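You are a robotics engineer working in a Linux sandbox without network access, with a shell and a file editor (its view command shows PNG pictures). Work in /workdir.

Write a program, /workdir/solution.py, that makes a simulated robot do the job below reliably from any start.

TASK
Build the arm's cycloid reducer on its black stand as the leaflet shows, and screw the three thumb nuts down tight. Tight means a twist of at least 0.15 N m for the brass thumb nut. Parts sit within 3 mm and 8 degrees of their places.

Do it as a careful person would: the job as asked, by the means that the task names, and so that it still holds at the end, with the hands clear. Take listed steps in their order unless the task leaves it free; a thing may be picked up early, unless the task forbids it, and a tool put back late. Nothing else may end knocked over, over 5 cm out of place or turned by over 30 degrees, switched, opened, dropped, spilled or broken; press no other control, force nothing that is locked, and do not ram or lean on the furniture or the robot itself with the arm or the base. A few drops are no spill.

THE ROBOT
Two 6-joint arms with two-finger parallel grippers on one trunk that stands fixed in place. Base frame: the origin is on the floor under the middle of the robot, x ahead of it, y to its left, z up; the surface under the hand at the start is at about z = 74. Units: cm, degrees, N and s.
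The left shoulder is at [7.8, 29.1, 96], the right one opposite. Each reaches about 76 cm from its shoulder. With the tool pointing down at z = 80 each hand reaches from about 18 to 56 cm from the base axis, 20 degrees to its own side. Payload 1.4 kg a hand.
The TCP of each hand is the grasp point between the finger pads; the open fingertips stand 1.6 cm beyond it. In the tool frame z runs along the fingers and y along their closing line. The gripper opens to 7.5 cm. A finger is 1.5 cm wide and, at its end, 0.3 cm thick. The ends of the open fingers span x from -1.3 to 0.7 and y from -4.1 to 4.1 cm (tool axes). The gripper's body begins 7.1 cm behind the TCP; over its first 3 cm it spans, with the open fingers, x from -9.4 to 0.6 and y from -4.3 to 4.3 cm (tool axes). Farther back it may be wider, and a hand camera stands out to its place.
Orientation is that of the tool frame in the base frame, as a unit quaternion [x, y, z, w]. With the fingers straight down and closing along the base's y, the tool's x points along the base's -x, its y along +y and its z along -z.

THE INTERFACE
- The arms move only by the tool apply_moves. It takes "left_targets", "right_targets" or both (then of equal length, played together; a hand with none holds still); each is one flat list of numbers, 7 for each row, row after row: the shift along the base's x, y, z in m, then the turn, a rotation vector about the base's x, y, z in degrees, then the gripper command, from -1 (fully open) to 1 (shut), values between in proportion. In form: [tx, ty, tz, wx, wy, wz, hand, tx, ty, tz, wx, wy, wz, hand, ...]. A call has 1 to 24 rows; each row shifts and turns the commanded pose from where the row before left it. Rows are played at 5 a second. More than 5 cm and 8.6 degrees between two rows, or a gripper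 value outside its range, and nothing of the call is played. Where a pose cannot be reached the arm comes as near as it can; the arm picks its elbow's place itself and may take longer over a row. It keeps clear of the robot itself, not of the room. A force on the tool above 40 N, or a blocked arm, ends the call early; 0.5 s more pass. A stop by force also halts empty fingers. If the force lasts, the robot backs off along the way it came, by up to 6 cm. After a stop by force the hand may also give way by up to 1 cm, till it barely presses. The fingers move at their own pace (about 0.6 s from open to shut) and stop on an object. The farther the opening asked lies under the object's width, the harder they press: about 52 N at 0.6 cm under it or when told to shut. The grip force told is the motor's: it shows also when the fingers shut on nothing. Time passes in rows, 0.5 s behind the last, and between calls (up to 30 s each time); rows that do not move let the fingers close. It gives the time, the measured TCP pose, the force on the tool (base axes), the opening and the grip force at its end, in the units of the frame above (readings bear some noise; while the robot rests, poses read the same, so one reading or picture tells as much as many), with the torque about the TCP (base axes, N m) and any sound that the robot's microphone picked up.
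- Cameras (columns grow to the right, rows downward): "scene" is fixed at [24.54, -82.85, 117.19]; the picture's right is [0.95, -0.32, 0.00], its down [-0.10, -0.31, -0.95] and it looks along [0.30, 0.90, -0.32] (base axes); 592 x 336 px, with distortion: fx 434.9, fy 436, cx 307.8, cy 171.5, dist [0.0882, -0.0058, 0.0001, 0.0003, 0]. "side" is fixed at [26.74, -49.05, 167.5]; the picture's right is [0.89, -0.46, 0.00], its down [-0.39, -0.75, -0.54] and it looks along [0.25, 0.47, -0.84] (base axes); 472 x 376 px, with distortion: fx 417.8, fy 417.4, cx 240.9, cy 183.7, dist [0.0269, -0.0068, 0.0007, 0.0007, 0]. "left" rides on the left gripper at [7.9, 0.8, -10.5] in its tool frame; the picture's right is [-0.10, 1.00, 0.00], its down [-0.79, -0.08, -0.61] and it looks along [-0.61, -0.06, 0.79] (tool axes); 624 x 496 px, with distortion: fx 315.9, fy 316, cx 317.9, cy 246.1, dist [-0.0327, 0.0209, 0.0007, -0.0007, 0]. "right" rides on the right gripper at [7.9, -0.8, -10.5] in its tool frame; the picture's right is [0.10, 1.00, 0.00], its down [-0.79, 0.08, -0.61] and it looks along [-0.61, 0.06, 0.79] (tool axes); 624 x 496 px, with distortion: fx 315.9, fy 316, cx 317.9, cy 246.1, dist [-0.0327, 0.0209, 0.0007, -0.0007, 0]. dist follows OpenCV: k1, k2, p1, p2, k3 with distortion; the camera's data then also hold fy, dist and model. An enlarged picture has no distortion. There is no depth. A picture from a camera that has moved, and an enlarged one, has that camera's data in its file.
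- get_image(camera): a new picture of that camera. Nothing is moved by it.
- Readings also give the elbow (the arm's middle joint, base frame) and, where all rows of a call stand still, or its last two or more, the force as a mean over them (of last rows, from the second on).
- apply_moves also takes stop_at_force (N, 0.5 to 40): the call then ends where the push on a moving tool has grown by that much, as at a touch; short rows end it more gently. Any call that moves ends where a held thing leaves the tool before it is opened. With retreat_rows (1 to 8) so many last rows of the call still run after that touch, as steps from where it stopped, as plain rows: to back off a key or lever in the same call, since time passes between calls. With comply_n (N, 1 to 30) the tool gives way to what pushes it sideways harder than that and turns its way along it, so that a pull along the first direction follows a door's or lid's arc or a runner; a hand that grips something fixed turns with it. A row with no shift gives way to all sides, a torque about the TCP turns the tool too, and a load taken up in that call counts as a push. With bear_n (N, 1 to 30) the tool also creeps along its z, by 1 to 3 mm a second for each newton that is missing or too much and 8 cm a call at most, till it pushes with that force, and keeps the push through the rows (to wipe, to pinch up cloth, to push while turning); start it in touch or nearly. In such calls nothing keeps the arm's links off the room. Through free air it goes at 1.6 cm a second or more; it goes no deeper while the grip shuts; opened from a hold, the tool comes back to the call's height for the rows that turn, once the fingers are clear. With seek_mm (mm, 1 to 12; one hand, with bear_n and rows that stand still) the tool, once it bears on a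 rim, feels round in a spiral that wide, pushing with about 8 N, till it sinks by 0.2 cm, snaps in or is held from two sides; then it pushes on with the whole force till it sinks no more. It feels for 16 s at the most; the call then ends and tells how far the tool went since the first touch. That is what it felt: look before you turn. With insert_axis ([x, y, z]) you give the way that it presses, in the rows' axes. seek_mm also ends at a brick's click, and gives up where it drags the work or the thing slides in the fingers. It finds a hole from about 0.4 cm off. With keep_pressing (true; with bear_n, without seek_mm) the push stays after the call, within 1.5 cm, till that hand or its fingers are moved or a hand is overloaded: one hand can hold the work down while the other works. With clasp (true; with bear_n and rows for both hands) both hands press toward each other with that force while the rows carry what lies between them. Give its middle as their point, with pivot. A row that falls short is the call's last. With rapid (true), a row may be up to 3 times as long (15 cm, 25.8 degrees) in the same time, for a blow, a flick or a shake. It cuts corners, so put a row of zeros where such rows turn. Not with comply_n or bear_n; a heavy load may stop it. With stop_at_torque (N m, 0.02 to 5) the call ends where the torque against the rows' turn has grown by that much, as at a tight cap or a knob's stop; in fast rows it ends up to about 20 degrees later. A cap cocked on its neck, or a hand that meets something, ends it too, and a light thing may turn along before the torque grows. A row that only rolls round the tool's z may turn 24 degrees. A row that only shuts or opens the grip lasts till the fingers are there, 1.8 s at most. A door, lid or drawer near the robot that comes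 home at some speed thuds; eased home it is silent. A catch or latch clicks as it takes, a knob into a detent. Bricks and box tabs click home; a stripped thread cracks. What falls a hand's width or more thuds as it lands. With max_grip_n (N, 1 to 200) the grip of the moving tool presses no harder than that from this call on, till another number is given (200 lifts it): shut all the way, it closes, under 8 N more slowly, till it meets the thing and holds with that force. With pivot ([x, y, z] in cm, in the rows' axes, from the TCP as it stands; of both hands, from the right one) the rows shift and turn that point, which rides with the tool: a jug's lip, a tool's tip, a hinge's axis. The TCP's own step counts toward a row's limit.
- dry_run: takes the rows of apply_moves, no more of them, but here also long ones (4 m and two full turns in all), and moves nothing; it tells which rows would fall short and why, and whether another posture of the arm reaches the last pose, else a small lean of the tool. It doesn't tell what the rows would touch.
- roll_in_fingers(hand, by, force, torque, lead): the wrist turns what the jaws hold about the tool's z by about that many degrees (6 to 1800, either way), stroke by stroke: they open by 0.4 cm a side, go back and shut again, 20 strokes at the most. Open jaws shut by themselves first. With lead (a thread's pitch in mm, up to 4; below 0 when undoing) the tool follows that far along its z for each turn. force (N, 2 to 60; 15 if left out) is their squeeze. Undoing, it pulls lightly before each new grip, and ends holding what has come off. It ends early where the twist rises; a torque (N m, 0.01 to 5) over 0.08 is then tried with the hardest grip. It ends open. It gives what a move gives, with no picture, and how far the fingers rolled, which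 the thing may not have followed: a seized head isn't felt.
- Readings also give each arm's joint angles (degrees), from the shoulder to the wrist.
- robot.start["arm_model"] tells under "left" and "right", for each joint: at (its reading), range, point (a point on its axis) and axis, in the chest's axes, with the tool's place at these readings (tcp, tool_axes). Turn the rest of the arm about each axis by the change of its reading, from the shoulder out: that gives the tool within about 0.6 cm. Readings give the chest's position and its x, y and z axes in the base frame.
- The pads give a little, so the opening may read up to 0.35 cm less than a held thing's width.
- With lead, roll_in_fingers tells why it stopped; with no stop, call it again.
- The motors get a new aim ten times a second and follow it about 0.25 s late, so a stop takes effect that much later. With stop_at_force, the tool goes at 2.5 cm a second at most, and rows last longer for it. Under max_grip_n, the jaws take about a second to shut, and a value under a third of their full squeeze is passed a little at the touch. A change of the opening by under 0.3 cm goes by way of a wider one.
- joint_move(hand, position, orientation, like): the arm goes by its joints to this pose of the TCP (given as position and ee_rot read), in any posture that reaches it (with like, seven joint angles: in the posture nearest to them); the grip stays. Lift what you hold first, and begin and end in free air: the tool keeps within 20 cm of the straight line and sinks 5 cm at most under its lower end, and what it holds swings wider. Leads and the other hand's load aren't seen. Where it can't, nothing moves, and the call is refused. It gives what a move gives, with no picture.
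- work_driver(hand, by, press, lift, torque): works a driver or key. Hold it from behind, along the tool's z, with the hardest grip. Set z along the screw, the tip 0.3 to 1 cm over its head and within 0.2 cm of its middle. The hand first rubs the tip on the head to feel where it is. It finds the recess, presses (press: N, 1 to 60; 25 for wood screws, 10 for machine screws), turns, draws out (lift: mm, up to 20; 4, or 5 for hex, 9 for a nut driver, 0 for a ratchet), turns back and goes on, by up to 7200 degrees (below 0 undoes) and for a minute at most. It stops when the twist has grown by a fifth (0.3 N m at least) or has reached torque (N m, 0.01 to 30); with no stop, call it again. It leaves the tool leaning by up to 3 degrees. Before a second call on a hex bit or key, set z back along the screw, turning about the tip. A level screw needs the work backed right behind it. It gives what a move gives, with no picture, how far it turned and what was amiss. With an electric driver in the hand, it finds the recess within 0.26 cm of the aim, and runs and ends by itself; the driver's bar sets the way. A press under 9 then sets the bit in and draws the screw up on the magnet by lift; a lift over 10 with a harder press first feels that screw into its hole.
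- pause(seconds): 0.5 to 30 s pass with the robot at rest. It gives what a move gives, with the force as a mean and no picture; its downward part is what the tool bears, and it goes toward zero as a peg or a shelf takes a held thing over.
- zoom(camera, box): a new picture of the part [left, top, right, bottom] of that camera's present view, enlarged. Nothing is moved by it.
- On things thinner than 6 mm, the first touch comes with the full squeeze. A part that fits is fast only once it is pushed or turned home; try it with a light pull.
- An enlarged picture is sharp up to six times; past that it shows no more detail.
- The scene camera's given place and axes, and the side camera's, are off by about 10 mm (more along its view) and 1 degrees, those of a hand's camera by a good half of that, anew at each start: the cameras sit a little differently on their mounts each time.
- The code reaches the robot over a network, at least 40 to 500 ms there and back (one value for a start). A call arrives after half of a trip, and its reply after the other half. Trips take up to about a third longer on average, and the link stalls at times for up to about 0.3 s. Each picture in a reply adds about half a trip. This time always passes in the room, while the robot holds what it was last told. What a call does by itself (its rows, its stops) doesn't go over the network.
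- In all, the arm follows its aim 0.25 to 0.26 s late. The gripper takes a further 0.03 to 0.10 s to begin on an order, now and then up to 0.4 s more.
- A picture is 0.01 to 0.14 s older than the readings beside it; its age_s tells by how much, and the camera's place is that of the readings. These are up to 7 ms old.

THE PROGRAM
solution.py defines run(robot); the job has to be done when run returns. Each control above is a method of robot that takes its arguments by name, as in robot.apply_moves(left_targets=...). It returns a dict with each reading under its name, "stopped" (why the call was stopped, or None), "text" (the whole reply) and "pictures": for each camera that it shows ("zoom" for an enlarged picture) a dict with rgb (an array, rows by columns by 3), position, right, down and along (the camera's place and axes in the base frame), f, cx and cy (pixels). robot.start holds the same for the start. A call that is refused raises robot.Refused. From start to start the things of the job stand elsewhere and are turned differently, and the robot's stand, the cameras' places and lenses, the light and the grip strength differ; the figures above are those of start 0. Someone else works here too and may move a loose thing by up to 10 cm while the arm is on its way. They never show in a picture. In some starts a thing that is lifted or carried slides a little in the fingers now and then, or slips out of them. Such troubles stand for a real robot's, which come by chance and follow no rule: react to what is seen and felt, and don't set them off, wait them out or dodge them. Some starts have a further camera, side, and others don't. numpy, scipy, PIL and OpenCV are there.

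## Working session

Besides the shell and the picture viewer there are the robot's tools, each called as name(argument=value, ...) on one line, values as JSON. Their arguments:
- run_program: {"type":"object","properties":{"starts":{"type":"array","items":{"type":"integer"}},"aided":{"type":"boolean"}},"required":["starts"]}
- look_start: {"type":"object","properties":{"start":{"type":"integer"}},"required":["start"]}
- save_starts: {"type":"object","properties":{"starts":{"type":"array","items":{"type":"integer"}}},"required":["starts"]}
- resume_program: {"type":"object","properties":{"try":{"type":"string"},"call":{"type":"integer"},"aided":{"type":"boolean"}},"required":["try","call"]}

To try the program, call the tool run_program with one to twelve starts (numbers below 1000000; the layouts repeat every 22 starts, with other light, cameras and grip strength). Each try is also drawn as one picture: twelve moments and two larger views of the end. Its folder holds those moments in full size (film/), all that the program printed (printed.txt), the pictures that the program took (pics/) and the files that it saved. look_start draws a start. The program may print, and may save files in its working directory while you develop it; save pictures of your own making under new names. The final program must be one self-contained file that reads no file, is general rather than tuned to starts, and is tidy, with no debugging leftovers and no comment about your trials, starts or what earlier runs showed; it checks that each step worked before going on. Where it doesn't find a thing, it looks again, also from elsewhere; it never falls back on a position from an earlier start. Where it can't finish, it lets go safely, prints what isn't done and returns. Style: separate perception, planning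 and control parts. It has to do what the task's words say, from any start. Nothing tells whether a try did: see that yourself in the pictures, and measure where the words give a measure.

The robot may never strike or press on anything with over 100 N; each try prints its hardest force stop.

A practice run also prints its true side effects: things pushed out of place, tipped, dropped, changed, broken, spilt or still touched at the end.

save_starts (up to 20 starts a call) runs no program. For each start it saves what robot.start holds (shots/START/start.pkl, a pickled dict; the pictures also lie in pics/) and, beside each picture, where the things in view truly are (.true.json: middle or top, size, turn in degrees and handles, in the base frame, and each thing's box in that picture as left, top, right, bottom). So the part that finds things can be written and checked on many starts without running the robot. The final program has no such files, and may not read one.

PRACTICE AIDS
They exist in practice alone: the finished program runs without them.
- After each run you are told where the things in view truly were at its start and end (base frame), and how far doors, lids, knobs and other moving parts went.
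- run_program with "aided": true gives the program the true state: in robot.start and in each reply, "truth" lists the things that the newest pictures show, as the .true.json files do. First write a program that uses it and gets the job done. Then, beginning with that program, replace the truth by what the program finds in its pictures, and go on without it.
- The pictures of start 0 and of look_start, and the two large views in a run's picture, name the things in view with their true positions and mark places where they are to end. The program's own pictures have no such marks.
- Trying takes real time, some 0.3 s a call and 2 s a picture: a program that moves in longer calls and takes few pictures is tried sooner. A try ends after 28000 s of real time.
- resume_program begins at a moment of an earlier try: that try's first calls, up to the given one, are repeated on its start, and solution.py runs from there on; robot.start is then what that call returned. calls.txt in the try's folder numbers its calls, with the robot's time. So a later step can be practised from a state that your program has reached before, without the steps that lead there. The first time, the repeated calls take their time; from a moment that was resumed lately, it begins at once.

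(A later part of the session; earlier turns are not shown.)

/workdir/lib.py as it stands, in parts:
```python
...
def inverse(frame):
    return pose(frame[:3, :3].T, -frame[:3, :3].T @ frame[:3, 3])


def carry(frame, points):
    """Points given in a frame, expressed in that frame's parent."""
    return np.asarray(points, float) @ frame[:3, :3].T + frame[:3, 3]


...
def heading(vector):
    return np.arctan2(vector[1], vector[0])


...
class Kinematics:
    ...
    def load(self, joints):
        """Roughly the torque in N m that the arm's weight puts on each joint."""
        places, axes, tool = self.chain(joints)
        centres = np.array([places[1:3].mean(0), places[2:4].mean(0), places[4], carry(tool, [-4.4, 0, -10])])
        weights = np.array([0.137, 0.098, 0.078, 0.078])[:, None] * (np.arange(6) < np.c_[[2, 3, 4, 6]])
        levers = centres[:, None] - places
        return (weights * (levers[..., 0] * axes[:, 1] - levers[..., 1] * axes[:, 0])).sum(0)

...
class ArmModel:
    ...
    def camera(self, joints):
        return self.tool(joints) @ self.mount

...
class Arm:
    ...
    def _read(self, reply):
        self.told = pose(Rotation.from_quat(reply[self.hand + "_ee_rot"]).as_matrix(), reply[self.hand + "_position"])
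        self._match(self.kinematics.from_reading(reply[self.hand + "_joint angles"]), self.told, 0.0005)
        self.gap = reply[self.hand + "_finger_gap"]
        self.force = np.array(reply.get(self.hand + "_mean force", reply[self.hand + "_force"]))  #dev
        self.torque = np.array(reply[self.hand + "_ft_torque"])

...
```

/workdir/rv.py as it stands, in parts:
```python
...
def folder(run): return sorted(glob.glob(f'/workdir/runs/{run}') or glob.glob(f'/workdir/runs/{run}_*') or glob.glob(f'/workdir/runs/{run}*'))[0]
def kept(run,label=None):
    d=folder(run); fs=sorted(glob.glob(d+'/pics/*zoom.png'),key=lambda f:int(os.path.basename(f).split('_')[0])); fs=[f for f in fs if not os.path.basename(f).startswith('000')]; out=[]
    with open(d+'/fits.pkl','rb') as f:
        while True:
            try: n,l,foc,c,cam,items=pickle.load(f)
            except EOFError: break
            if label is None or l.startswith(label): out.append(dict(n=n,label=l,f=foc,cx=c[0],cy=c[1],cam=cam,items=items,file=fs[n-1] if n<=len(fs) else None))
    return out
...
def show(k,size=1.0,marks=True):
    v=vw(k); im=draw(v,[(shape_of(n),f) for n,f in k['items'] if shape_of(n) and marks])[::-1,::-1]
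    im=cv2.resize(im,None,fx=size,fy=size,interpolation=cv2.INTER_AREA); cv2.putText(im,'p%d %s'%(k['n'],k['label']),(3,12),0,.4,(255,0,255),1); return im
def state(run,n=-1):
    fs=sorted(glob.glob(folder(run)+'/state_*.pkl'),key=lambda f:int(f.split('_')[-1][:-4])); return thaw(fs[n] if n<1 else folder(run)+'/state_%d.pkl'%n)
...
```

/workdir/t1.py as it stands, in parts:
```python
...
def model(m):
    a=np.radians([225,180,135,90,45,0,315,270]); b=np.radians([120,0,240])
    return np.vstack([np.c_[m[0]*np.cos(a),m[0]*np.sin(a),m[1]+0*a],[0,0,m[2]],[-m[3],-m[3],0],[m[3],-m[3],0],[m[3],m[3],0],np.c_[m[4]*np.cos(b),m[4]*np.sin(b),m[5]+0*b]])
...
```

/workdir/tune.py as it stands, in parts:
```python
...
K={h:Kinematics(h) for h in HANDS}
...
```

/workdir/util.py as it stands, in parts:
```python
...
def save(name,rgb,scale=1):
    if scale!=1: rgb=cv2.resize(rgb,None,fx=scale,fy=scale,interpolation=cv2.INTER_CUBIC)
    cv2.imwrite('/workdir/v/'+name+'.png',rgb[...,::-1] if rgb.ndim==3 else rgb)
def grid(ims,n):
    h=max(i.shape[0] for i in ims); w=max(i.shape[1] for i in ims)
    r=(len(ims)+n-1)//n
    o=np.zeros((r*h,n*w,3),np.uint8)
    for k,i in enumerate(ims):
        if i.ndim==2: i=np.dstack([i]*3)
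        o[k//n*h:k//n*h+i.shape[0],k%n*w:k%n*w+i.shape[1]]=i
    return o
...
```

run_program(starts=[23,27,28,29,31,32,33,35,37,39,40,43])

```text
start 23: the program ran to its end; ended at 1848 s after 1014 calls; force stops 0; side effects: none; picture: runs/020_start23/film.png
truly, at the start (base frame, cm): eccentric cam middle [48.5, 13.7, 74.5], turned 53.0 degrees; small red bearing middle [41.2, -10.4, 74.5], turned 100.0 degrees; lobed disc middle [38.4, -2.9, 74.5], turned 20.0 degrees; bronze roller middle [51.1, -38.8, 74.9], turned -123.0 degrees; bronze roller middle [54.6, -16.6, 74.9], turned 21.0 degrees; bronze roller middle [70.2, -0.9, 74.9], turned 66.0 degrees; bronze roller middle [32.8, -24.6, 74.9], turned 47.0 degrees; bronze roller middle [42.9, -39.2, 74.9], turned -173.0 degrees; bronze roller middle [35.8, -21.2, 74.9], turned 4.0 degrees; bronze roller middle [68.8, -13.1, 74.9], turned -16.0 degrees; bronze roller middle [50.6, -27.6, 75.9], turned 135.0 degrees; output flange middle [41.9, 19.0, 76.1], turned -141.0 degrees; large black bearing middle [61.9, 11.2, 74.5], turned -9.0 degrees; reducer cover middle [62.5, 24.3, 75.0], turned -116.0 degrees; white spacer middle [31.4, -16.6, 74.9], turned -175.0 degrees; white spacer middle [30.9, -7.6, 74.9], turned 98.0 degrees
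truly, at the end (base frame, cm): eccentric cam middle [53.5, -4.2, 80.7], turned -90.0 degrees; small red bearing middle [53.5, -4.2, 80.7], turned 93.0 degrees; lobed disc middle [53.4, -4.2, 80.7], turned 13.0 degrees; bronze roller middle [53.5, -7.4, 81.1], turned -105.0 degrees; bronze roller middle [55.9, -6.4, 81.1], turned 33.0 degrees; bronze roller middle [53.5, -0.6, 81.1], turned 41.0 degrees; bronze roller middle [51.1, -1.6, 81.1], turned 39.0 degrees; bronze roller middle [50.1, -4.0, 81.1], turned -124.0 degrees; bronze roller middle [51.1, -6.4, 81.1], turned 15.0 degrees; bronze roller middle [55.9, -1.6, 81.1], turned -5.0 degrees; bronze roller middle [56.9, -4.0, 81.1], turned 167.0 degrees; output flange middle [53.5, -4.0, 82.6], turned 168.0 degrees; large black bearing middle [53.5, -4.0, 82.2], turned -15.0 degrees; reducer cover middle [52.7, -5.4, 83.1], turned 150.0 degrees; white spacer middle [50.4, 1.4, 81.1], turned -144.0 degrees; white spacer middle [50.4, -9.3, 81.1], turned 74.0 degrees
Setback: the output flange is not where it was
Setback: the cover is not where it was
Setback: the cover cannot be lined up
Setback: the cover is not where it was
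Setback: the cover is not where it was
Setback: the cover is not where it was
DONE

start 27: the program ran to its end; ended at 1618 s after 908 calls; force stops 0; side effects: none; picture: runs/020_start27/film.png
truly, at the start (base frame, cm): eccentric cam middle [33.5, 17.5, 74.5], turned -125.0 degrees; small red bearing middle [30.9, 1.4, 74.5], turned -41.0 degrees; lobed disc middle [62.8, 12.4, 74.5], turned -175.0 degrees; bronze roller middle [25.1, -3.9, 74.9], turned 147.0 degrees; bronze roller middle [63.4, -24.5, 74.9], turned -84.0 degrees; bronze roller middle [31.2, -21.1, 74.9], turned -129.0 degrees; bronze roller middle [52.3, -6.1, 74.9], turned -59.0 degrees; bronze roller middle [60.4, -13.6, 74.9], turned -25.0 degrees; bronze roller middle [47.2, -22.8, 75.9], turned -55.0 degrees; bronze roller middle [45.8, -6.2, 74.9], turned -97.0 degrees; bronze roller middle [52.4, -15.0, 74.9], turned 3.0 degrees; output flange middle [29.7, 9.9, 76.1], turned 64.0 degrees; large black bearing middle [48.8, 45.0, 74.5], turned -113.0 degrees; reducer cover middle [53.1, 27.6, 75.0], turned -121.0 degrees; white spacer middle [29.1, -6.8, 74.9], turned 9.0 degrees; white spacer middle [36.7, -10.4, 74.9], turned 34.0 degrees
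truly, at the end (base frame, cm): eccentric cam middle [48.5, 5.8, 80.7], turned -94.0 degrees; small red bearing middle [48.4, 5.8, 80.7], turned -19.0 degrees; lobed disc middle [48.5, 5.8, 80.7], turned 168.0 degrees; bronze roller middle [50.9, 8.4, 81.1], turned -154.0 degrees; bronze roller middle [48.5, 9.4, 81.1], turned -44.0 degrees; bronze roller middle [51.9, 6.0, 81.1], turned -95.0 degrees; bronze roller middle [48.5, 2.6, 81.1], turned -40.0 degrees; bronze roller middle [46.1, 8.4, 81.1], turned 5.0 degrees; bronze roller middle [45.1, 6.0, 81.1], turned -22.0 degrees; bronze roller middle [50.9, 3.6, 81.1], turned -93.0 degrees; bronze roller middle [46.1, 3.6, 81.1], turned 34.0 degrees; output flange middle [48.5, 6.0, 82.6], turned 64.0 degrees; large black bearing middle [48.5, 6.0, 82.2], turned -169.0 degrees; reducer cover middle [50.1, 6.0, 83.1], turned -90.0 degrees; white spacer middle [45.4, 11.4, 81.1], turned 43.0 degrees; white spacer middle [54.7, 6.0, 81.1], turned 62.0 degrees
Setback: the fingers do not get down to the nut
DONE

start 28: the program ran to its end; ended at 3346 s after 1344 calls; force stops 0; side effects: none; picture: runs/020_start28/film.png
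truly, at the start (base frame, cm): eccentric cam middle [65.1, 6.3, 74.5], turned 31.0 degrees; small red bearing middle [48.5, 11.2, 74.5], turned 58.0 degrees; lobed disc middle [33.9, -9.8, 74.5], turned -6.0 degrees; bronze roller middle [40.7, -42.8, 74.9], turned -70.0 degrees; bronze roller middle [58.5, -35.6, 74.9], turned 66.0 degrees; bronze roller middle [35.7, -18.1, 74.6], turned 49.0 degrees; bronze roller middle [27.0, -21.9, 74.9], turned -101.0 degrees; bronze roller middle [35.3, -37.9, 74.9], turned -157.0 degrees; bronze roller middle [56.4, -28.2, 74.9], turned 30.0 degrees; bronze roller middle [39.1, -57.1, 74.9], turned -66.0 degrees; bronze roller middle [42.5, -48.1, 74.9], turned -144.0 degrees; output flange middle [63.9, -8.4, 76.1], turned 61.0 degrees; large black bearing middle [45.0, 2.2, 74.5], turned -111.0 degrees; reducer cover middle [77.3, -19.1, 75.0], turned -75.0 degrees; white spacer middle [35.6, -27.3, 74.9], turned 49.0 degrees; white spacer middle [17.2, -47.7, 74.9], turned -84.0 degrees
truly, at the end (base frame, cm): eccentric cam middle [45.4, -23.1, 80.7], turned -135.0 degrees; small red bearing middle [45.5, -23.2, 80.7], turned 27.0 degrees; lobed disc middle [45.5, -23.0, 80.7], turned -84.0 degrees; bronze roller middle [48.0, -25.4, 81.1], turned -40.0 degrees; bronze roller middle [49.0, -23.0, 81.1], turned 78.0 degrees; bronze roller middle [48.0, -20.6, 81.1], turned -24.0 degrees; bronze roller middle [43.2, -25.4, 81.1], turned -138.0 degrees; bronze roller middle [42.2, -23.0, 81.1], turned -134.0 degrees; bronze roller middle [45.6, -19.6, 81.1], turned -2.0 degrees; bronze roller middle [45.6, -26.4, 81.1], turned -25.0 degrees; bronze roller middle [43.2, -20.6, 81.1], turned -132.0 degrees; output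 flange middle [29.3, 4.4, 75.9], turned 176.0 degrees; large black bearing middle [45.0, 2.2, 74.5], turned -111.0 degrees; reducer cover middle [77.3, -19.1, 75.0], turned -75.0 degrees; white spacer middle [35.6, -27.3, 74.9], turned 49.0 degrees; white spacer middle [17.2, -47.7, 74.9], turned -84.0 degrees
Setback: the output flange does not sit well in the fingers
Setback: the output flange is not where it was
Setback: the output flange was not found
Setback: the output flange was not found
Setback: the output flange was not found
Setback: the output flange was not found
EXC SystemExit('time limit')

start 29: the program ran to its end; ended at 1549 s after 848 calls; force stops 0; side effects: none; picture: runs/020_start29/film.png
truly, at the start (base frame, cm): eccentric cam middle [6.5, 47.8, 74.5], turned -39.0 degrees; small red bearing middle [32.9, 60.3, 74.5], turned 136.0 degrees; lobed disc middle [20.7, 44.9, 74.5], turned -147.0 degrees; bronze roller middle [65.5, 22.6, 74.9], turned 68.0 degrees; bronze roller middle [60.0, 20.6, 75.9], turned -175.0 degrees; bronze roller middle [30.2, 18.1, 74.9], turned 104.0 degrees; bronze roller middle [60.3, 29.1, 74.9], turned 163.0 degrees; bronze roller middle [32.3, 10.2, 74.9], turned -4.0 degrees; bronze roller middle [30.7, 49.4, 74.9], turned -5.0 degrees; bronze roller middle [55.2, 16.4, 75.9], turned 60.0 degrees; bronze roller middle [46.3, 13.4, 74.9], turned 137.0 degrees; output flange middle [14.1, 52.3, 76.1], turned -67.0 degrees; large black bearing middle [47.8, 51.5, 74.5], turned 17.0 degrees; reducer cover middle [41.5, 66.9, 75.0], turned 60.0 degrees; white spacer middle [27.8, 14.5, 74.9], turned 160.0 degrees; white spacer middle [68.3, 27.6, 74.9], turned -79.0 degrees
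truly, at the end (base frame, cm): eccentric cam middle [37.2, 38.4, 80.7], turned -44.0 degrees; small red bearing middle [37.2, 38.4, 80.7], turned 97.0 degrees; lobed disc middle [37.3, 38.4, 80.7], turned 160.0 degrees; bronze roller middle [34.7, 40.9, 81.1], turned 102.0 degrees; bronze roller middle [33.7, 38.5, 81.1], turned -99.0 degrees; bronze roller middle [39.5, 36.1, 81.1], turned 155.0 degrees; bronze roller middle [37.1, 41.9, 81.1], turned -176.0 degrees; bronze roller middle [40.5, 38.5, 81.1], turned 54.0 degrees; bronze roller middle [34.7, 36.1, 81.1], turned -37.0 degrees; bronze roller middle [39.5, 40.9, 81.1], turned 94.0 degrees; bronze roller middle [37.1, 35.1, 81.1], turned 171.0 degrees; output flange middle [37.1, 38.5, 82.6], turned 160.0 degrees; large black bearing middle [37.1, 38.5, 82.2], turned 9.0 degrees; reducer cover middle [38.2, 39.6, 83.1], turned -45.0 degrees; white spacer middle [31.1, 40.1, 81.1], turned -119.0 degrees; white spacer middle [38.7, 32.5, 81.1], turned -69.0 degrees
Setback: right hand out of reach, approached as far as the arm can
Setback: the fingers do not get down to the lobed disc
Setback: the bronze roller is not where it was
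Setback: the cover is not where it was
DONE

start 31: the program ran to its end; ended at 2070 s after 1032 calls; force stops 0; side effects: none; picture: runs/020_start31/film.png
truly, at the start (base frame, cm): eccentric cam middle [43.1, 30.7, 74.5], turned 96.0 degrees; small red bearing middle [31.5, 16.8, 74.5], turned 120.0 degrees; lobed disc middle [72.1, 0.2, 74.5], turned 80.0 degrees; bronze roller middle [46.2, -32.9, 75.9], turned -58.0 degrees; bronze roller middle [50.0, -40.8, 74.9], turned 51.0 degrees; bronze roller middle [36.2, -31.3, 74.9], turned 141.0 degrees; bronze roller middle [42.0, -10.6, 74.9], turned -87.0 degrees; bronze roller middle [53.9, 2.2, 74.9], turned 50.0 degrees; bronze roller middle [70.7, -16.8, 74.9], turned 114.0 degrees; bronze roller middle [37.1, -37.0, 74.9], turned -102.0 degrees; bronze roller middle [60.0, -30.7, 74.9], turned -125.0 degrees; output flange middle [47.6, 9.9, 76.1], turned 72.0 degrees; large black bearing middle [36.9, -7.0, 74.5], turned 114.0 degrees; reducer cover middle [65.9, 16.3, 75.0], turned -177.0 degrees; white spacer middle [73.9, -12.4, 74.9], turned 147.0 degrees; white spacer middle [36.2, -12.5, 74.9], turned 26.0 degrees
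truly, at the end (base frame, cm): eccentric cam middle [53.5, -9.2, 80.7], turned -95.0 degrees; small red bearing middle [53.5, -9.2, 80.7], turned 77.0 degrees; lobed disc middle [53.4, -9.2, 80.7], turned 12.0 degrees; bronze roller middle [51.1, -11.4, 81.1], turned -34.0 degrees; bronze roller middle [56.9, -9.0, 81.1], turned 87.0 degrees; bronze roller middle [50.1, -9.0, 81.1], turned 172.0 degrees; bronze roller middle [53.5, -12.4, 81.1], turned -86.0 degrees; bronze roller middle [55.9, -6.6, 81.1], turned 20.0 degrees; bronze roller middle [53.5, -5.6, 81.1], turned 127.0 degrees; bronze roller middle [55.9, -11.4, 81.1], turned -72.0 degrees; bronze roller middle [51.1, -6.6, 81.1], turned -95.0 degrees; output flange middle [53.5, -9.0, 82.6], turned 63.0 degrees; large black bearing middle [53.5, -9.0, 82.2], turned 96.0 degrees; reducer cover middle [52.7, -7.7, 83.1], turned 30.0 degrees; white spacer middle [50.4, -3.6, 81.1], turned 148.0 degrees; white spacer middle [59.7, -9.0, 81.1], turned 14.0 degrees
Setback: the cover is not where it was
Setback: the cover is not where it was
DONE

start 32: the program ran to its end; ended at 728 s after 213 calls; force stops 0; side effects: none; picture: runs/020_start32/film.png
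truly, at the start (base frame, cm): eccentric cam middle [67.1, 2.0, 74.5], turned 131.0 degrees; small red bearing middle [59.1, 9.7, 74.5], turned -108.0 degrees; lobed disc middle [27.8, 2.8, 74.5], turned -122.0 degrees; bronze roller middle [53.3, -20.7, 74.9], turned 16.0 degrees; bronze roller middle [61.5, -9.9, 74.9], turned 26.0 degrees; bronze roller middle [57.5, -21.3, 74.9], turned -36.0 degrees; bronze roller middle [67.5, -11.0, 74.9], turned 112.0 degrees; bronze roller middle [44.5, -32.7, 74.9], turned -103.0 degrees; bronze roller middle [36.7, 16.8, 74.9], turned 61.0 degrees; bronze roller middle [32.3, -4.8, 74.9], turned -69.0 degrees; bronze roller middle [41.5, -27.0, 74.9], turned -116.0 degrees; output flange middle [68.4, 8.3, 76.1], turned 13.0 degrees; large black bearing middle [46.7, 38.7, 74.5], turned -118.0 degrees; reducer cover middle [70.1, 22.0, 75.0], turned -102.0 degrees; white spacer middle [35.7, 11.6, 74.9], turned 108.0 degrees; white spacer middle [70.6, -23.6, 74.9], turned -24.0 degrees
truly, at the end (base frame, cm): eccentric cam middle [48.5, 5.8, 80.7], turned -92.0 degrees; small red bearing middle [59.1, 9.7, 74.5], turned -108.0 degrees; lobed disc middle [27.8, 2.8, 74.5], turned -122.0 degrees; bronze roller middle [53.3, -20.7, 74.9], turned 16.0 degrees; bronze roller middle [61.5, -9.9, 74.9], turned 26.0 degrees; bronze roller middle [57.5, -21.3, 74.9], turned -36.0 degrees; bronze roller middle [67.5, -11.0, 74.9], turned 112.0 degrees; bronze roller middle [44.5, -32.7, 74.9], turned -103.0 degrees; bronze roller middle [36.7, 16.8, 74.9], turned 61.0 degrees; bronze roller middle [32.3, -4.8, 74.9], turned -69.0 degrees; bronze roller middle [41.5, -27.0, 74.9], turned -116.0 degrees; output flange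 middle [68.4, 8.3, 76.1], turned 13.0 degrees; large black bearing middle [46.7, 38.7, 74.5], turned -118.0 degrees; reducer cover middle [70.1, 22.0, 75.0], turned -102.0 degrees; white spacer middle [35.7, 11.6, 74.9], turned 108.0 degrees; white spacer middle [70.6, -23.6, 74.9], turned -24.0 degrees
Setback: the small red bearing is not where it was
Setback: the small red bearing is not where it was
Setback: the small red bearing is not where it was
Setback: the small red bearing is not where it was
Setback: the small red bearing is not where it was
Setback: the small red bearing is not where it was
Setback: the small red bearing is not where it was
Setback: the small red bearing is not where it was
NOT DONE ['1 x small red bearing not fitted', '1 x lobed disc not fitted', '8 x bronze roller not fitted', '1 x output flange not fitted', '1 x large black bearing not fitted', '3 x white spacer not fitted', '1 x cover not fitted', '3 x brass thumb nut not fitted', '3 x brass thumb nut not tightened']

start 33: the program ran to its end; ended at 1765 s after 985 calls; force stops 0; side effects: none; picture: runs/020_start33/film.png
truly, at the start (base frame, cm): eccentric cam middle [39.7, 9.2, 74.5], turned 144.0 degrees; small red bearing middle [49.1, 17.4, 74.5], turned 69.0 degrees; lobed disc middle [35.6, 16.1, 74.5], turned -70.0 degrees; bronze roller middle [43.3, -10.7, 74.9], turned 162.0 degrees; bronze roller middle [51.7, -29.0, 75.9], turned -175.0 degrees; bronze roller middle [45.5, -38.9, 74.9], turned -104.0 degrees; bronze roller middle [61.0, -19.3, 74.9], turned -128.0 degrees; bronze roller middle [38.0, -13.5, 74.9], turned -122.0 degrees; bronze roller middle [68.1, -7.9, 74.9], turned 140.0 degrees; bronze roller middle [54.9, -24.2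, 74.9], turned -63.0 degrees; bronze roller middle [63.8, -9.8, 74.9], turned 73.0 degrees; output flange middle [47.7, 38.7, 76.1], turned -28.0 degrees; large black bearing middle [57.0, 26.2, 74.5], turned -153.0 degrees; reducer cover middle [69.5, 28.8, 75.0], turned -64.0 degrees; white spacer middle [68.0, -4.7, 74.9], turned -85.0 degrees; white spacer middle [38.0, 2.2, 74.9], turned 150.0 degrees
truly, at the end (base frame, cm): eccentric cam middle [53.5, 0.8, 80.7], turned -89.0 degrees; small red bearing middle [53.5, 0.8, 80.7], turned 50.0 degrees; lobed disc middle [53.5, 1.0, 80.7], turned -91.0 degrees; bronze roller middle [55.9, 3.4, 81.1], turned -146.0 degrees; bronze roller middle [51.1, -1.4, 81.1], turned -57.0 degrees; bronze roller middle [55.9, -1.4, 81.1], turned -112.0 degrees; bronze roller middle [56.9, 1.0, 81.1], turned -99.0 degrees; bronze roller middle [53.5, -2.4, 81.1], turned -27.0 degrees; bronze roller middle [51.1, 3.4, 81.1], turned 90.0 degrees; output flange middle [53.5, 1.0, 82.6], turned -90.0 degrees; large black bearing middle [53.5, 1.0, 82.2], turned -172.0 degrees; reducer cover middle [55.1, 1.0, 83.1], turned -90.0 degrees; white spacer middle [50.4, -4.3, 81.1], turned -68.0 degrees; white spacer middle [50.4, 6.4, 81.1], turned 161.0 degrees; white spacer middle [59.7, 1.0, 81.1], turned 4.0 degrees; brass thumb nut middle [50.4, -4.3, 83.6], turned -33.0 degrees
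Setback: the cover cannot be lined up
Setback: the fingers do not get down to the brass thumb nut
DONE

start 35: the program ran to its end; ended at 1727 s after 930 calls; force stops 0; side effects: none; picture: runs/020_start35/film.png
truly, at the start (base frame, cm): eccentric cam middle [35.3, -3.2, 74.5], turned -47.0 degrees; small red bearing middle [55.0, -4.4, 74.5], turned -72.0 degrees; lobed disc middle [48.9, 21.6, 74.5], turned -76.0 degrees; bronze roller middle [44.6, 22.9, 74.6], turned -106.0 degrees; bronze roller middle [36.9, 11.0, 74.9], turned 7.0 degrees; bronze roller middle [36.5, 1.0, 74.9], turned -121.0 degrees; bronze roller middle [46.3, -11.7, 75.9], turned -18.0 degrees; bronze roller middle [33.1, 14.2, 74.9], turned 144.0 degrees; bronze roller middle [56.5, -8.6, 74.9], turned -167.0 degrees; bronze roller middle [58.9, 11.7, 74.9], turned -43.0 degrees; bronze roller middle [62.0, 4.6, 74.9], turned 41.0 degrees; output flange middle [26.5, 11.7, 76.1], turned 141.0 degrees; large black bearing middle [30.1, 20.0, 74.5], turned -133.0 degrees; reducer cover middle [67.1, 21.6, 75.0], turned -5.0 degrees; white spacer middle [41.9, -5.5, 74.9], turned 25.0 degrees; white spacer middle [66.6, -9.0, 74.9], turned -119.0 degrees
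truly, at the end (base frame, cm): eccentric cam middle [48.5, 5.8, 80.7], turned -95.0 degrees; small red bearing middle [48.4, 5.8, 80.7], turned -116.0 degrees; lobed disc middle [48.4, 5.9, 80.7], turned -39.0 degrees; bronze roller middle [50.9, 8.4, 81.1], turned -63.0 degrees; bronze roller middle [50.9, 3.6, 81.1], turned 7.0 degrees; bronze roller middle [51.9, 6.0, 81.1], turned -108.0 degrees; bronze roller middle [48.5, 2.6, 81.1], turned -4.0 degrees; bronze roller middle [46.1, 3.6, 81.1], turned 144.0 degrees; bronze roller middle [45.1, 6.0, 81.1], turned -148.0 degrees; bronze roller middle [46.1, 8.4, 81.1], turned 23.0 degrees; bronze roller middle [48.5, 9.4, 81.1], turned 83.0 degrees; output flange middle [48.5, 6.0, 82.6], turned 115.0 degrees; large black bearing middle [48.4, 6.0, 82.2], turned -120.0 degrees; reducer cover middle [47.7, 7.4, 83.1], turned 30.0 degrees; white spacer middle [45.4, 11.4, 81.1], turned 56.0 degrees; white spacer middle [45.4, 0.7, 81.1], turned -89.0 degrees
Setback: the eccentric cam is not where it was
Setback: the bronze roller is not where it was
Setback: the fingers do not get down to the nut
Setback: the brass thumb nut is not where it was
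DONE

start 37: the program ran to its end; ended at 3301 s after 1324 calls; force stops 0; side effects: none; picture: runs/020_start37/film.png
truly, at the start (base frame, cm): eccentric cam middle [35.8, 3.0, 74.5], turned 61.0 degrees; small red bearing middle [62.1, 9.4, 74.5], turned -19.0 degrees; lobed disc middle [45.1, 42.0, 74.5], turned 42.0 degrees; bronze roller middle [65.8, -3.0, 74.9], turned -47.0 degrees; bronze roller middle [54.6, -25.2, 74.9], turned 174.0 degrees; bronze roller middle [61.8, 1.2, 74.9], turned 77.0 degrees; bronze roller middle [65.8, -15.7, 74.9], turned 109.0 degrees; bronze roller middle [43.6, 16.4, 74.6], turned -179.0 degrees; bronze roller middle [37.4, -1.9, 74.9], turned 70.0 degrees; bronze roller middle [54.7, -19.8, 74.9], turned 102.0 degrees; bronze roller middle [56.7, -33.2, 74.9], turned 40.0 degrees; output flange middle [43.9, 26.5, 76.1], turned 114.0 degrees; large black bearing middle [29.6, 12.4, 74.5], turned -143.0 degrees; reducer cover middle [67.1, 31.9, 75.0], turned 39.0 degrees; white spacer middle [60.5, -22.4, 74.9], turned -8.0 degrees; white spacer middle [59.1, -10.6, 74.9], turned -92.0 degrees
truly, at the end (base frame, cm): eccentric cam middle [48.5, 5.8, 80.7], turned -93.0 degrees; small red bearing middle [48.5, 5.8, 80.7], turned -25.0 degrees; lobed disc middle [48.4, 5.7, 80.7], turned 64.0 degrees; bronze roller middle [50.9, 8.4, 81.1], turned -5.0 degrees; bronze roller middle [50.9, 3.6, 81.1], turned -158.0 degrees; bronze roller middle [48.5, 9.4, 81.1], turned 127.0 degrees; bronze roller middle [48.5, 2.6, 81.1], turned 139.0 degrees; bronze roller middle [46.1, 8.4, 81.1], turned -54.0 degrees; bronze roller middle [46.1, 3.6, 81.1], turned 94.0 degrees; bronze roller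 middle [51.9, 6.0, 81.1], turned 127.0 degrees; bronze roller middle [45.1, 6.0, 81.1], turned 90.0 degrees; output flange middle [50.0, 25.6, 75.9], turned 160.0 degrees; large black bearing middle [29.6, 12.4, 74.5], turned -143.0 degrees; reducer cover middle [67.1, 31.9, 75.0], turned 39.0 degrees; white spacer middle [60.5, -22.4, 74.9], turned -8.0 degrees; white spacer middle [59.1, -10.6, 74.9], turned -92.0 degrees
Setback: the fingers do not get down to the bronze roller
Setback: the fingers do not get down to the output flange
Setback: stopped in row 8 (left hand): the held thing left the tool; the commanded pose is now the measured one
Setback: the output flange was not found
Setback: the output flange was not found
Setback: the output flange was not found
Setback: the output flange was not found
EXC SystemExit('time limit')

start 39: the program ran to its end; ended at 1977 s after 916 calls; force stops 0; side effects: none; picture: runs/020_start39/film.png
truly, at the start (base frame, cm): eccentric cam middle [36.9, 28.4, 74.5], turned 134.0 degrees; small red bearing middle [66.1, 8.3, 74.5], turned 109.0 degrees; lobed disc middle [55.4, 25.0, 74.5], turned -85.0 degrees; bronze roller middle [56.7, -18.7, 74.9], turned -101.0 degrees; bronze roller middle [60.8, -18.2, 74.9], turned 27.0 degrees; bronze roller middle [61.4, 10.0, 74.9], turned 79.0 degrees; bronze roller middle [42.4, -4.8, 74.9], turned -175.0 degrees; bronze roller middle [66.1, -7.7, 74.9], turned 95.0 degrees; bronze roller middle [30.8, -20.3, 74.9], turned 114.0 degrees; bronze roller middle [37.5, -4.2, 74.9], turned 123.0 degrees; bronze roller middle [42.2, -9.1, 75.9], turned -142.0 degrees; output flange middle [31.1, 32.4, 76.1], turned -93.0 degrees; large black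 bearing middle [50.5, 41.4, 74.5], turned 85.0 degrees; reducer cover middle [31.5, 9.1, 75.0], turned -44.0 degrees; white spacer middle [66.4, -2.8, 74.9], turned -86.0 degrees; white spacer middle [53.7, -23.1, 74.9], turned -93.0 degrees
truly, at the end (base frame, cm): eccentric cam middle [48.5, 5.8, 80.7], turned -97.0 degrees; small red bearing middle [48.4, 5.8, 80.7], turned 109.0 degrees; lobed disc middle [48.4, 5.9, 80.7], turned -89.0 degrees; bronze roller middle [46.1, 3.6, 81.1], turned -72.0 degrees; bronze roller middle [48.5, 2.6, 81.1], turned 50.0 degrees; bronze roller middle [50.9, 8.4, 81.1], turned 91.0 degrees; bronze roller middle [46.1, 8.4, 81.1], turned 162.0 degrees; bronze roller middle [48.5, 9.4, 81.1], turned 117.0 degrees; bronze roller middle [51.9, 6.0, 81.1], turned 150.0 degrees; bronze roller middle [50.9, 3.6, 81.1], turned 134.0 degrees; bronze roller middle [45.1, 6.0, 81.1], turned -132.0 degrees; output flange middle [48.5, 6.0, 82.6], turned -90.0 degrees; large black bearing middle [48.5, 6.0, 82.2], turned 47.0 degrees; reducer cover middle [47.7, 7.4, 83.1], turned 30.0 degrees; white spacer middle [45.4, 11.4, 81.1], turned -32.0 degrees; white spacer middle [54.7, 6.0, 81.1], turned -65.0 degrees
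Setback: the output flange is not where it was
Setback: the fingers do not get down to the output flange
Setback: the white spacer is not where it was
DONE

start 40: the program ran to its end; ended at 2762 s after 1234 calls; force stops 0; side effects: none; picture: runs/020_start40/film.png
truly, at the start (base frame, cm): eccentric cam middle [44.8, 27.4, 74.5], turned 162.0 degrees; small red bearing middle [28.4, 7.2, 74.5], turned 130.0 degrees; lobed disc middle [70.2, -11.0, 74.5], turned 135.0 degrees; bronze roller middle [39.6, -29.0, 74.9], turned 71.0 degrees; bronze roller middle [68.4, -21.0, 74.9], turned 126.0 degrees; bronze roller middle [37.3, -33.5, 74.9], turned -88.0 degrees; bronze roller middle [55.9, -32.3, 74.9], turned -100.0 degrees; bronze roller middle [59.8, -15.7, 74.9], turned 54.0 degrees; bronze roller middle [45.3, -28.1, 75.9], turned -34.0 degrees; bronze roller middle [62.5, -36.8, 74.9], turned -69.0 degrees; bronze roller middle [59.2, -35.4, 74.9], turned 22.0 degrees; output flange middle [32.7, 29.1, 76.1], turned -115.0 degrees; large black bearing middle [50.5, 19.2, 74.5], turned -80.0 degrees; reducer cover middle [66.4, 16.2, 75.0], turned 120.0 degrees; white spacer middle [38.7, -3.1, 74.9], turned -91.0 degrees; white spacer middle [56.2, -18.1, 74.9], turned 73.0 degrees
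truly, at the end (base frame, cm): eccentric cam middle [53.5, -4.2, 80.7], turned -95.0 degrees; small red bearing middle [53.4, -4.2, 80.7], turned 95.0 degrees; lobed disc middle [53.4, -4.3, 80.7], turned 65.0 degrees; bronze roller middle [50.1, -4.0, 81.1], turned 97.0 degrees; bronze roller middle [51.1, -1.6, 81.1], turned 147.0 degrees; bronze roller middle [51.1, -6.4, 81.1], turned -53.0 degrees; bronze roller middle [53.5, -0.6, 81.1], turned -85.0 degrees; bronze roller middle [55.9, -1.6, 81.1], turned 57.0 degrees; bronze roller middle [55.9, -6.4, 81.1], turned -31.0 degrees; bronze roller middle [53.5, -7.4, 81.1], turned -42.0 degrees; bronze roller middle [56.9, -4.0, 81.1], turned 49.0 degrees; output flange middle [53.5, -4.0, 82.6], turned -90.0 degrees; large black bearing middle [53.5, -4.0, 82.2], turned -100.0 degrees; reducer cover middle [52.7, -2.6, 83.1], turned 30.0 degrees; white spacer middle [50.4, 1.4, 81.1], turned -93.0 degrees; white spacer middle [59.7, -4.0, 81.1], turned 82.0 degrees
Setback: the bronze roller is not where it was
Setback: the bronze roller is not where it was
Setback: the bronze roller is not where it was
Setback: the cover cannot be lined up
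Setback: the cover cannot be lined up
Setback: the cover is not where it was
Setback: the cover is not where it was
Setback: the brass thumb nut cannot be brought to its place
Setback: the brass thumb nut cannot be brought to its place
Setback: the brass thumb nut cannot be brought to its place
EXC SystemExit('time limit')

start 43: the program ran to its end; ended at 952 s after 443 calls; force stops 0; side effects: none; picture: runs/020_start43/film.png
truly, at the start (base frame, cm): eccentric cam middle [42.5, 2.8, 74.5], turned 163.0 degrees; small red bearing middle [67.9, 6.8, 74.5], turned -19.0 degrees; lobed disc middle [40.5, 28.3, 74.5], turned -82.0 degrees; bronze roller middle [42.3, 9.0, 74.9], turned 10.0 degrees; bronze roller middle [48.4, 12.0, 74.9], turned 116.0 degrees; bronze roller middle [66.1, -10.0, 74.9], turned 37.0 degrees; bronze roller middle [40.1, -12.7, 74.9], turned 132.0 degrees; bronze roller middle [69.3, -0.7, 74.9], turned -144.0 degrees; bronze roller middle [48.1, 16.1, 74.9], turned 140.0 degrees; bronze roller middle [54.4, -37.8, 74.9], turned 136.0 degrees; output flange middle [51.1, 21.7, 76.1], turned -167.0 degrees; large black bearing middle [31.2, 8.5, 74.5], turned 86.0 degrees; reducer cover middle [68.9, 28.2, 75.0], turned 49.0 degrees; white spacer middle [61.2, -12.6, 74.9], turned 82.0 degrees; white spacer middle [69.2, -24.9, 74.9], turned -11.0 degrees; white spacer middle [39.7, -22.1, 74.9], turned -21.0 degrees
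truly, at the end (base frame, cm): eccentric cam middle [53.5, 0.8, 80.7], turned -88.0 degrees; small red bearing middle [53.5, 0.8, 80.7], turned -39.0 degrees; lobed disc middle [53.5, 0.9, 80.7], turned -91.0 degrees; bronze roller middle [56.9, 1.0, 81.1], turned 9.0 degrees; bronze roller middle [53.5, -2.4, 81.1], turned 98.0 degrees; bronze roller middle [55.9, 3.4, 81.1], turned 69.0 degrees; bronze roller middle [55.9, -1.4, 81.1], turned 142.0 degrees; bronze roller middle [51.1, 3.4, 81.1], turned -111.0 degrees; bronze roller middle [50.1, 1.0, 81.1], turned 123.0 degrees; bronze roller middle [51.1, -1.4, 81.1], turned 173.0 degrees; bronze roller middle [63.9, 6.6, 74.9], turned -89.0 degrees; output flange middle [51.1, 21.7, 76.1], turned -167.0 degrees; large black bearing middle [31.2, 8.5, 74.5], turned 86.0 degrees; reducer cover middle [68.9, 28.2, 75.0], turned 49.0 degrees; white spacer middle [61.2, -12.6, 74.9], turned 82.0 degrees; white spacer middle [69.2, -24.9, 74.9], turned -11.0 degrees
Setback: the fingers do not get down to the bronze roller
Setback: the fingers do not get down to the bronze roller
Setback: the fingers do not get down to the bronze roller
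Setback: the fingers do not get down to the bronze roller
Setback: the fingers do not get down to the bronze roller
Setback: the fingers do not get down to the bronze roller
Setback: the fingers do not get down to the bronze roller
Setback: the fingers do not get down to the bronze roller
NOT DONE ['1 x bronze roller not fitted', '1 x output flange not fitted', '1 x large black bearing not fitted', '3 x white spacer not fitted', '1 x cover not fitted', '3 x brass thumb nut not fitted', '3 x brass thumb nut not tightened']
```

```bash
cd /workdir; for s in 28 37; do grep -n -m1 -A22 "plan output flange" runs/020_start$s/notes.txt | cut -d' ' -f1- | sed -E 's/([0-9]\.[0-9][0-9])[0-9]/\1/g; s/\b0\././g' | cut -c1-190; echo; done; grep -A25 "SETBACK the fingers do not get down to the output" runs/020_start37/notes.txt | sed -E 's/([0-9]\.[0-9][0-9])[0-9]/\1/g; s/\b0\././g' | cut -c1-190 | tail -14; grep -h real runs/020*/notes.txt
```

```text
429:c337 p125 t627 plan output flange [[right 3.60 False] [left 11.05 False] [None inf False]] [[left 7.25] [right .16]]
430-c338 p125 t632   glide right 12 miss (-.04 -.10 -.1 1.04 -.27 .09) (.25 .23 .03) F (4.1 1.8 1.2)
431-c339 p126 t632 inspect output flange .76 284 (65.90 -5.65 74.02) (-.03 -.23)
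432-c339 p126 t632 pick output flange right moved (.89 .06 0) .00 joints (20.13 72.42 -47.79 32.49 1.40 -3.10)
433-c340 p126 t635   glide right 5 miss (.14 .02 2.24 -.54 .18 .18) (.75 .05 1.35) F (3.9 1.4 2.8)
434-c341 p126 t636   glide right 3 miss (-.06 -.39 1.35 -.71 -.11 -.12) (.11 .17 .29) F (-2.6 -1.3 1.4)
435-c342 p126 t637   glide right 3 miss (.17 .29 .17 -.15 .09 .17) (.18 -.18 .39) F (-2 .7 -.6)
436-c343 p126 t639 gripped 2.38 (2.22 .26 3.66)
437-c344 p126 t641   glide right 4 miss (-.01 -1.07 2.62 -1.44 0 -.00) (.14 .08 .22) F (8.4 3 -1.8)
438-c345 p127 t641 load output flange .57 252 (-.45 .02 .44) (.2 .03 .34)
439-c345 p127 t641 best turn .15
440-c346 p127 t645   glide right 14 miss (.19 .63 -1.41 4.04 -.78 .36) (.75 .14 .43) F (-5 1 .3)
441-c347 p128 t645   sight .07 956 (.21 1.46 .46 -.00 .01 -.00) held .10 (-.01 -.13 .01) (-.31 .08 .57)
442-c348 p129 t645 load output flange .12 267 (-.58 .09 .66) (-.6 -15.87 .37)
443-c348 p129 t645 SETBACK the output flange does not sit well in the fingers
444-c348 p129 t645 checkpoint
445-c351 p129 t653   glide right 13 miss (-.44 -.26 -.49 -.38 .26 -.36) (-.55 -.30 -.49) F (2.7 .1 1)
446-c352 p129 t654   glide right 4 miss (-.09 -.12 -.62 -.62 -.15 .13) (-.50 -.52 -.49) F (-.5 1.5 .9)
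447-c353 p129 t656   press .50 miss (-.32 -.53 -.56) F (-1.9 -1.8 1.1) lag (-.32 .5 -.33 -1.89 -.11 .18)
448-c353 p129 t656 set down (29.23 3.40 73.19) .38
449-c355 p129 t659   glide right 4 miss (.04 .27 .31 -.24 -.07 .01) (.12 .15 .29) F (2 .9 -2.7)
450-c355 p129 t659 plan output flange [[right .50 False] [left 8.44 False] [None inf False]] [[left 7.25] [right .21]]
451-c356 p129 t663   glide right 7 miss (.03 -.25 .15 -.21 .06 .10) (.01 -.06 -.11) F (-2.6 -2.8 .8)

467:c382 p130 t795 plan output flange [[left .33 False] [right 10.35 False] [None inf False]] [[left .16] [right .28]]
468-c383 p130 t801   glide left 11 miss (-.07 .18 -.22 -.02 -.05 -.02) (-.10 .07 .01) F (3 -.5 -.1)
469-c384 p131 t801 inspect output flange .74 288 (44.96 26.80 73.95) (-.14 -.16)
470-c384 p131 t801 pick output flange left moved (.31 .05 0) .00 joints (-6.39 27.25 33.46 4.22 4.46 -6.62)
471-c385 p131 t803   glide left 5 miss (-.07 -.21 -.15 -.30 .07 .01) (-.29 .05 -.24) F (-.4 -.8 2.5)
472-c386 p131 t804   glide left 3 miss (.20 .03 .12 .30 -.32 -.00) (.22 -.06 .12) F (1 .4 -1.4)
473-c387 p131 t806   glide left 3 miss (-.04 -.18 -.42 -.26 .10 .00) (-.47 .04 -.32) F (-2.5 .5 1.3)
474-c387 p131 t806 SETBACK the fingers do not get down to the output flange
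475-c387 p131 t806 checkpoint
476-c389 p131 t808 plan output flange [[left .60 False] [right 10.62 False] [None inf False]] [[left .18] [right .30]]
477-c390 p131 t814   glide left 14 miss (-.11 -.37 .09 -.09 -.09 .20) (-.06 .09 -.20) F (-4.3 -1.1 -.2)
478-c391 p132 t814 inspect output flange .71 289 (44.95 26.70 73.93) (-.07 -.01)
479-c391 p132 t814 pick output flange left moved (-.01 -.10 0) -.00 joints (-1.43 29.07 29.68 9.89 -15.88 33.30)
480-c392 p132 t816   glide left 5 miss (.12 -.08 -.39 -.00 -.01 .05) (-.32 -.07 -.21) F (-.9 -.4 1.5)
481-c393 p132 t817   glide left 3 miss (-.03 -.21 .05 -.04 -.12 .05) (-.04 .05 -.12) F (-3.7 -.7 2)
482-c394 p132 t819   glide left 3 miss (.12 .03 -.25 .09 .08 .03) (-.14 -.10 -.06) F (3 0 -1.4)
483-c395 p132 t821 gripped 2.41 (1.33 .18 3.64)
484-c396 p132 t822   glide left 4 miss (-.08 -.18 .28 -.5 -.03 -.03) (-.05 .06 -.04) F (-.4 .3 -2.7)
485-c397 p133 t822 load output flange .63 242 (-.10 .00 .03) (.09 -.12 .02)
486-c397 p133 t822 best turn .02
487-c398 p133 t825 STOPPED time: 825.8
488-left_position: [48.65, 11.9, 89.13]
489-left_ee_rot: [.31, .92, -.06, .20]

c397 p133 t822 best turn .02
c398 p133 t825 STOPPED time: 825.8
left_position: [48.65, 11.9, 89.13]
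left_ee_rot: [.31, .92, -.06, .20]
left_force: [8.0, -3.5, .7]
left_ft_torque: [-.06, .04, .05]
left_finger_gap: 1.7
left_grip_force: .0
left_joint angles: [22.0, 31.7, .0, 85.0, 39.4, 83.6, -13.9]
left_elbow: [20.72, 24.1, 118.5]
right_position: [23.66, -55.24, 99.41]
right_ee_rot: [.44, .89, -.02, .08]
right_force: [.3, -.5, 1.4]
right_ft_torque: [.03, .05, .0]
c1014 p289 t1848 real 3174.532 cpu 179.286 MB 187
c908 p254 t1618 real 2898.271 cpu 165.902 MB 175
c1344 p547 t3345 real 4599.358 cpu 694.949 MB 239
c848 p252 t1549 real 2709.266 cpu 159.430 MB 208
c1032 p271 t2069 real 3343.167 cpu 205.330 MB 196
c213 p69 t727 real 1186.640 cpu 287.986 MB 172
c985 p270 t1764 real 3004.905 cpu 151.338 MB 172
c930 p264 t1726 real 2974.607 cpu 191.565 MB 253
c1324 p533 t3300 real 4599.901 cpu 697.860 MB 245
c916 p243 t1977 real 3220.135 cpu 212.250 MB 181
c1234 p376 t2762 real 4619.013 cpu 524.285 MB 219
c443 p130 t952 real 1615.767 cpu 321.669 MB 172
```

```bash
cd /workdir; cat > t43.py <<'E'
from rv import *
ims=[]
size=float(sys.argv[1])
for a in sys.argv[2:]:
    run,ns=a.split(':'); K={k['n']:k for k in kept(run)}
    ims+=[show(K[int(n)],size) for n in ns.split(',') if int(n) in K]
save('a',grid(ims,min(len(ims),int(2.2/size))))
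E
python t43.py .5 020_start28:126,127,128,130,131 020_start37:133,134,135
```

```text
(no output)
```

View /workdir/v/a.png

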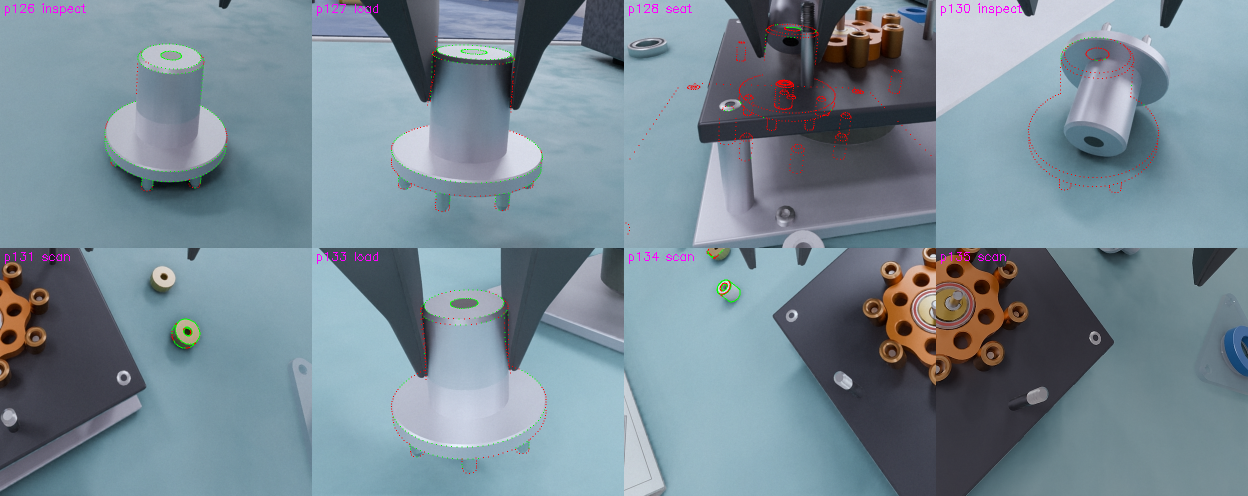

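```bash
cd /workdir; python t43.py 1 020_start28:128,129; cat > t44.py <<'E'
from rv import *
def log(run):
    L=[]
    with open(folder(run)+'/log.pkl','rb') as f:
        while True:
            try: L.append(pickle.load(f))
            except EOFError: return L
if __name__=='__main__':
    run='020_start28'; job=state(run,348); sc=job.scene; arm=job.arms['right']; L=log(run)
    print(sc.stand[:3,3],heading(sc.stand[:,0])/DEG)
    for c in (344,346):
        arm._read(L[c][2]); print(c,arm.joints/DEG,(inverse(sc.stand)@arm.tool)[:3,3],(inverse(sc.stand)@arm.held)[:3,3],carry(inverse(sc.stand),arm.model.camera(arm.joints)[:3,3]),arm.gap)
    print(np.array(L[346][1]['right_targets']).reshape(-1,7)*[100,100,100,1,1,1,1]); print(L[346][2]['text'][-600:]); print(arm.model.errors[:6]/DEG)
E
python t44.py
```

```text
[ 47.537 -21.409  80.198] -43.11182192280155
344 [ 19.774  76.409 -62.797  43.098   1.289  -3.515] [ 2.682 23.621  0.788] [ 3.148 24.771 -3.561] [-1.03  11.469  3.281] 2.38
346 [  4.826  14.705  28.99   13.298  16.612 -23.211] [ 0.172 -0.569  7.953] [0.578 0.841 3.675] [ -1.497 -13.275   9.808] 2.38
[[-0.12  -0.88   0.44   0.05   0.47   0.72   0.547]
 [-0.68  -1.6    1.32   0.07   0.26   0.94   0.547]
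 [-1.05  -1.65   1.21   0.11   0.21   0.94   0.547]
 [-1.42  -1.67   1.08   0.15   0.17   0.94   0.547]
 [-1.77  -1.66   0.93   0.17   0.12   0.93   0.547]
 [-2.11  -1.61   0.74   0.21   0.07   0.92   0.547]
 [-2.41  -1.54   0.54   0.24   0.02   0.92   0.547]
 [-2.7   -1.43   0.31   0.26  -0.03   0.91   0.547]
 [-2.97  -1.32   0.25   0.29  -0.09   0.91   0.547]
 [-3.29  -1.21   0.21   0.33  -0.14   0.91   0.547]
 [-1.33  -0.43  -0.11   0.13  -0.07   0.36   0.547]
 [-0.28  -0.02  -1.54  -0.14   1.69  -0.     0.547]
 [-0.02  -0.    -0.44   0.    -0.    -0.     0.547]
 [ 0.    -0.     0.     0.    -0.    -0.     0.547]]
-0.02]
left_finger_gap: 7.49
left_grip_force: 0.1
left_joint angles: [-52.8, 8.3, 0.0, 91.7, 66.9, 88.7, 1.4]
left_elbow: [9.49, 34.61, 122.12]
right_position: [45.75, -23.54, 86.76]
right_ee_rot: [-0.27, 0.91, 0.092, 0.299]
right_force: [-5.0, 1.0, 0.3]
right_ft_torque: [0.0, -0.13, -0.03]
right_finger_gap: 2.38
right_grip_force: 50.1
right_joint angles: [4.8, 14.7, 0.0, 119.0, 13.3, 73.4, -23.2]
right_elbow: [14.7, -29.3, 121.49]
right joints allow a turn about the tool's z of: [150.0, -90.0]
chest position: [-0.01, 0.03, 96.01]
chest axes: [[1.0, 0.0, 0.0], [0.0, 1.0, 0.0], [0.0, 0.0, 1.0]]
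[ 1.923 -1.355  0.235 -5.416 -0.016  1.441]
```

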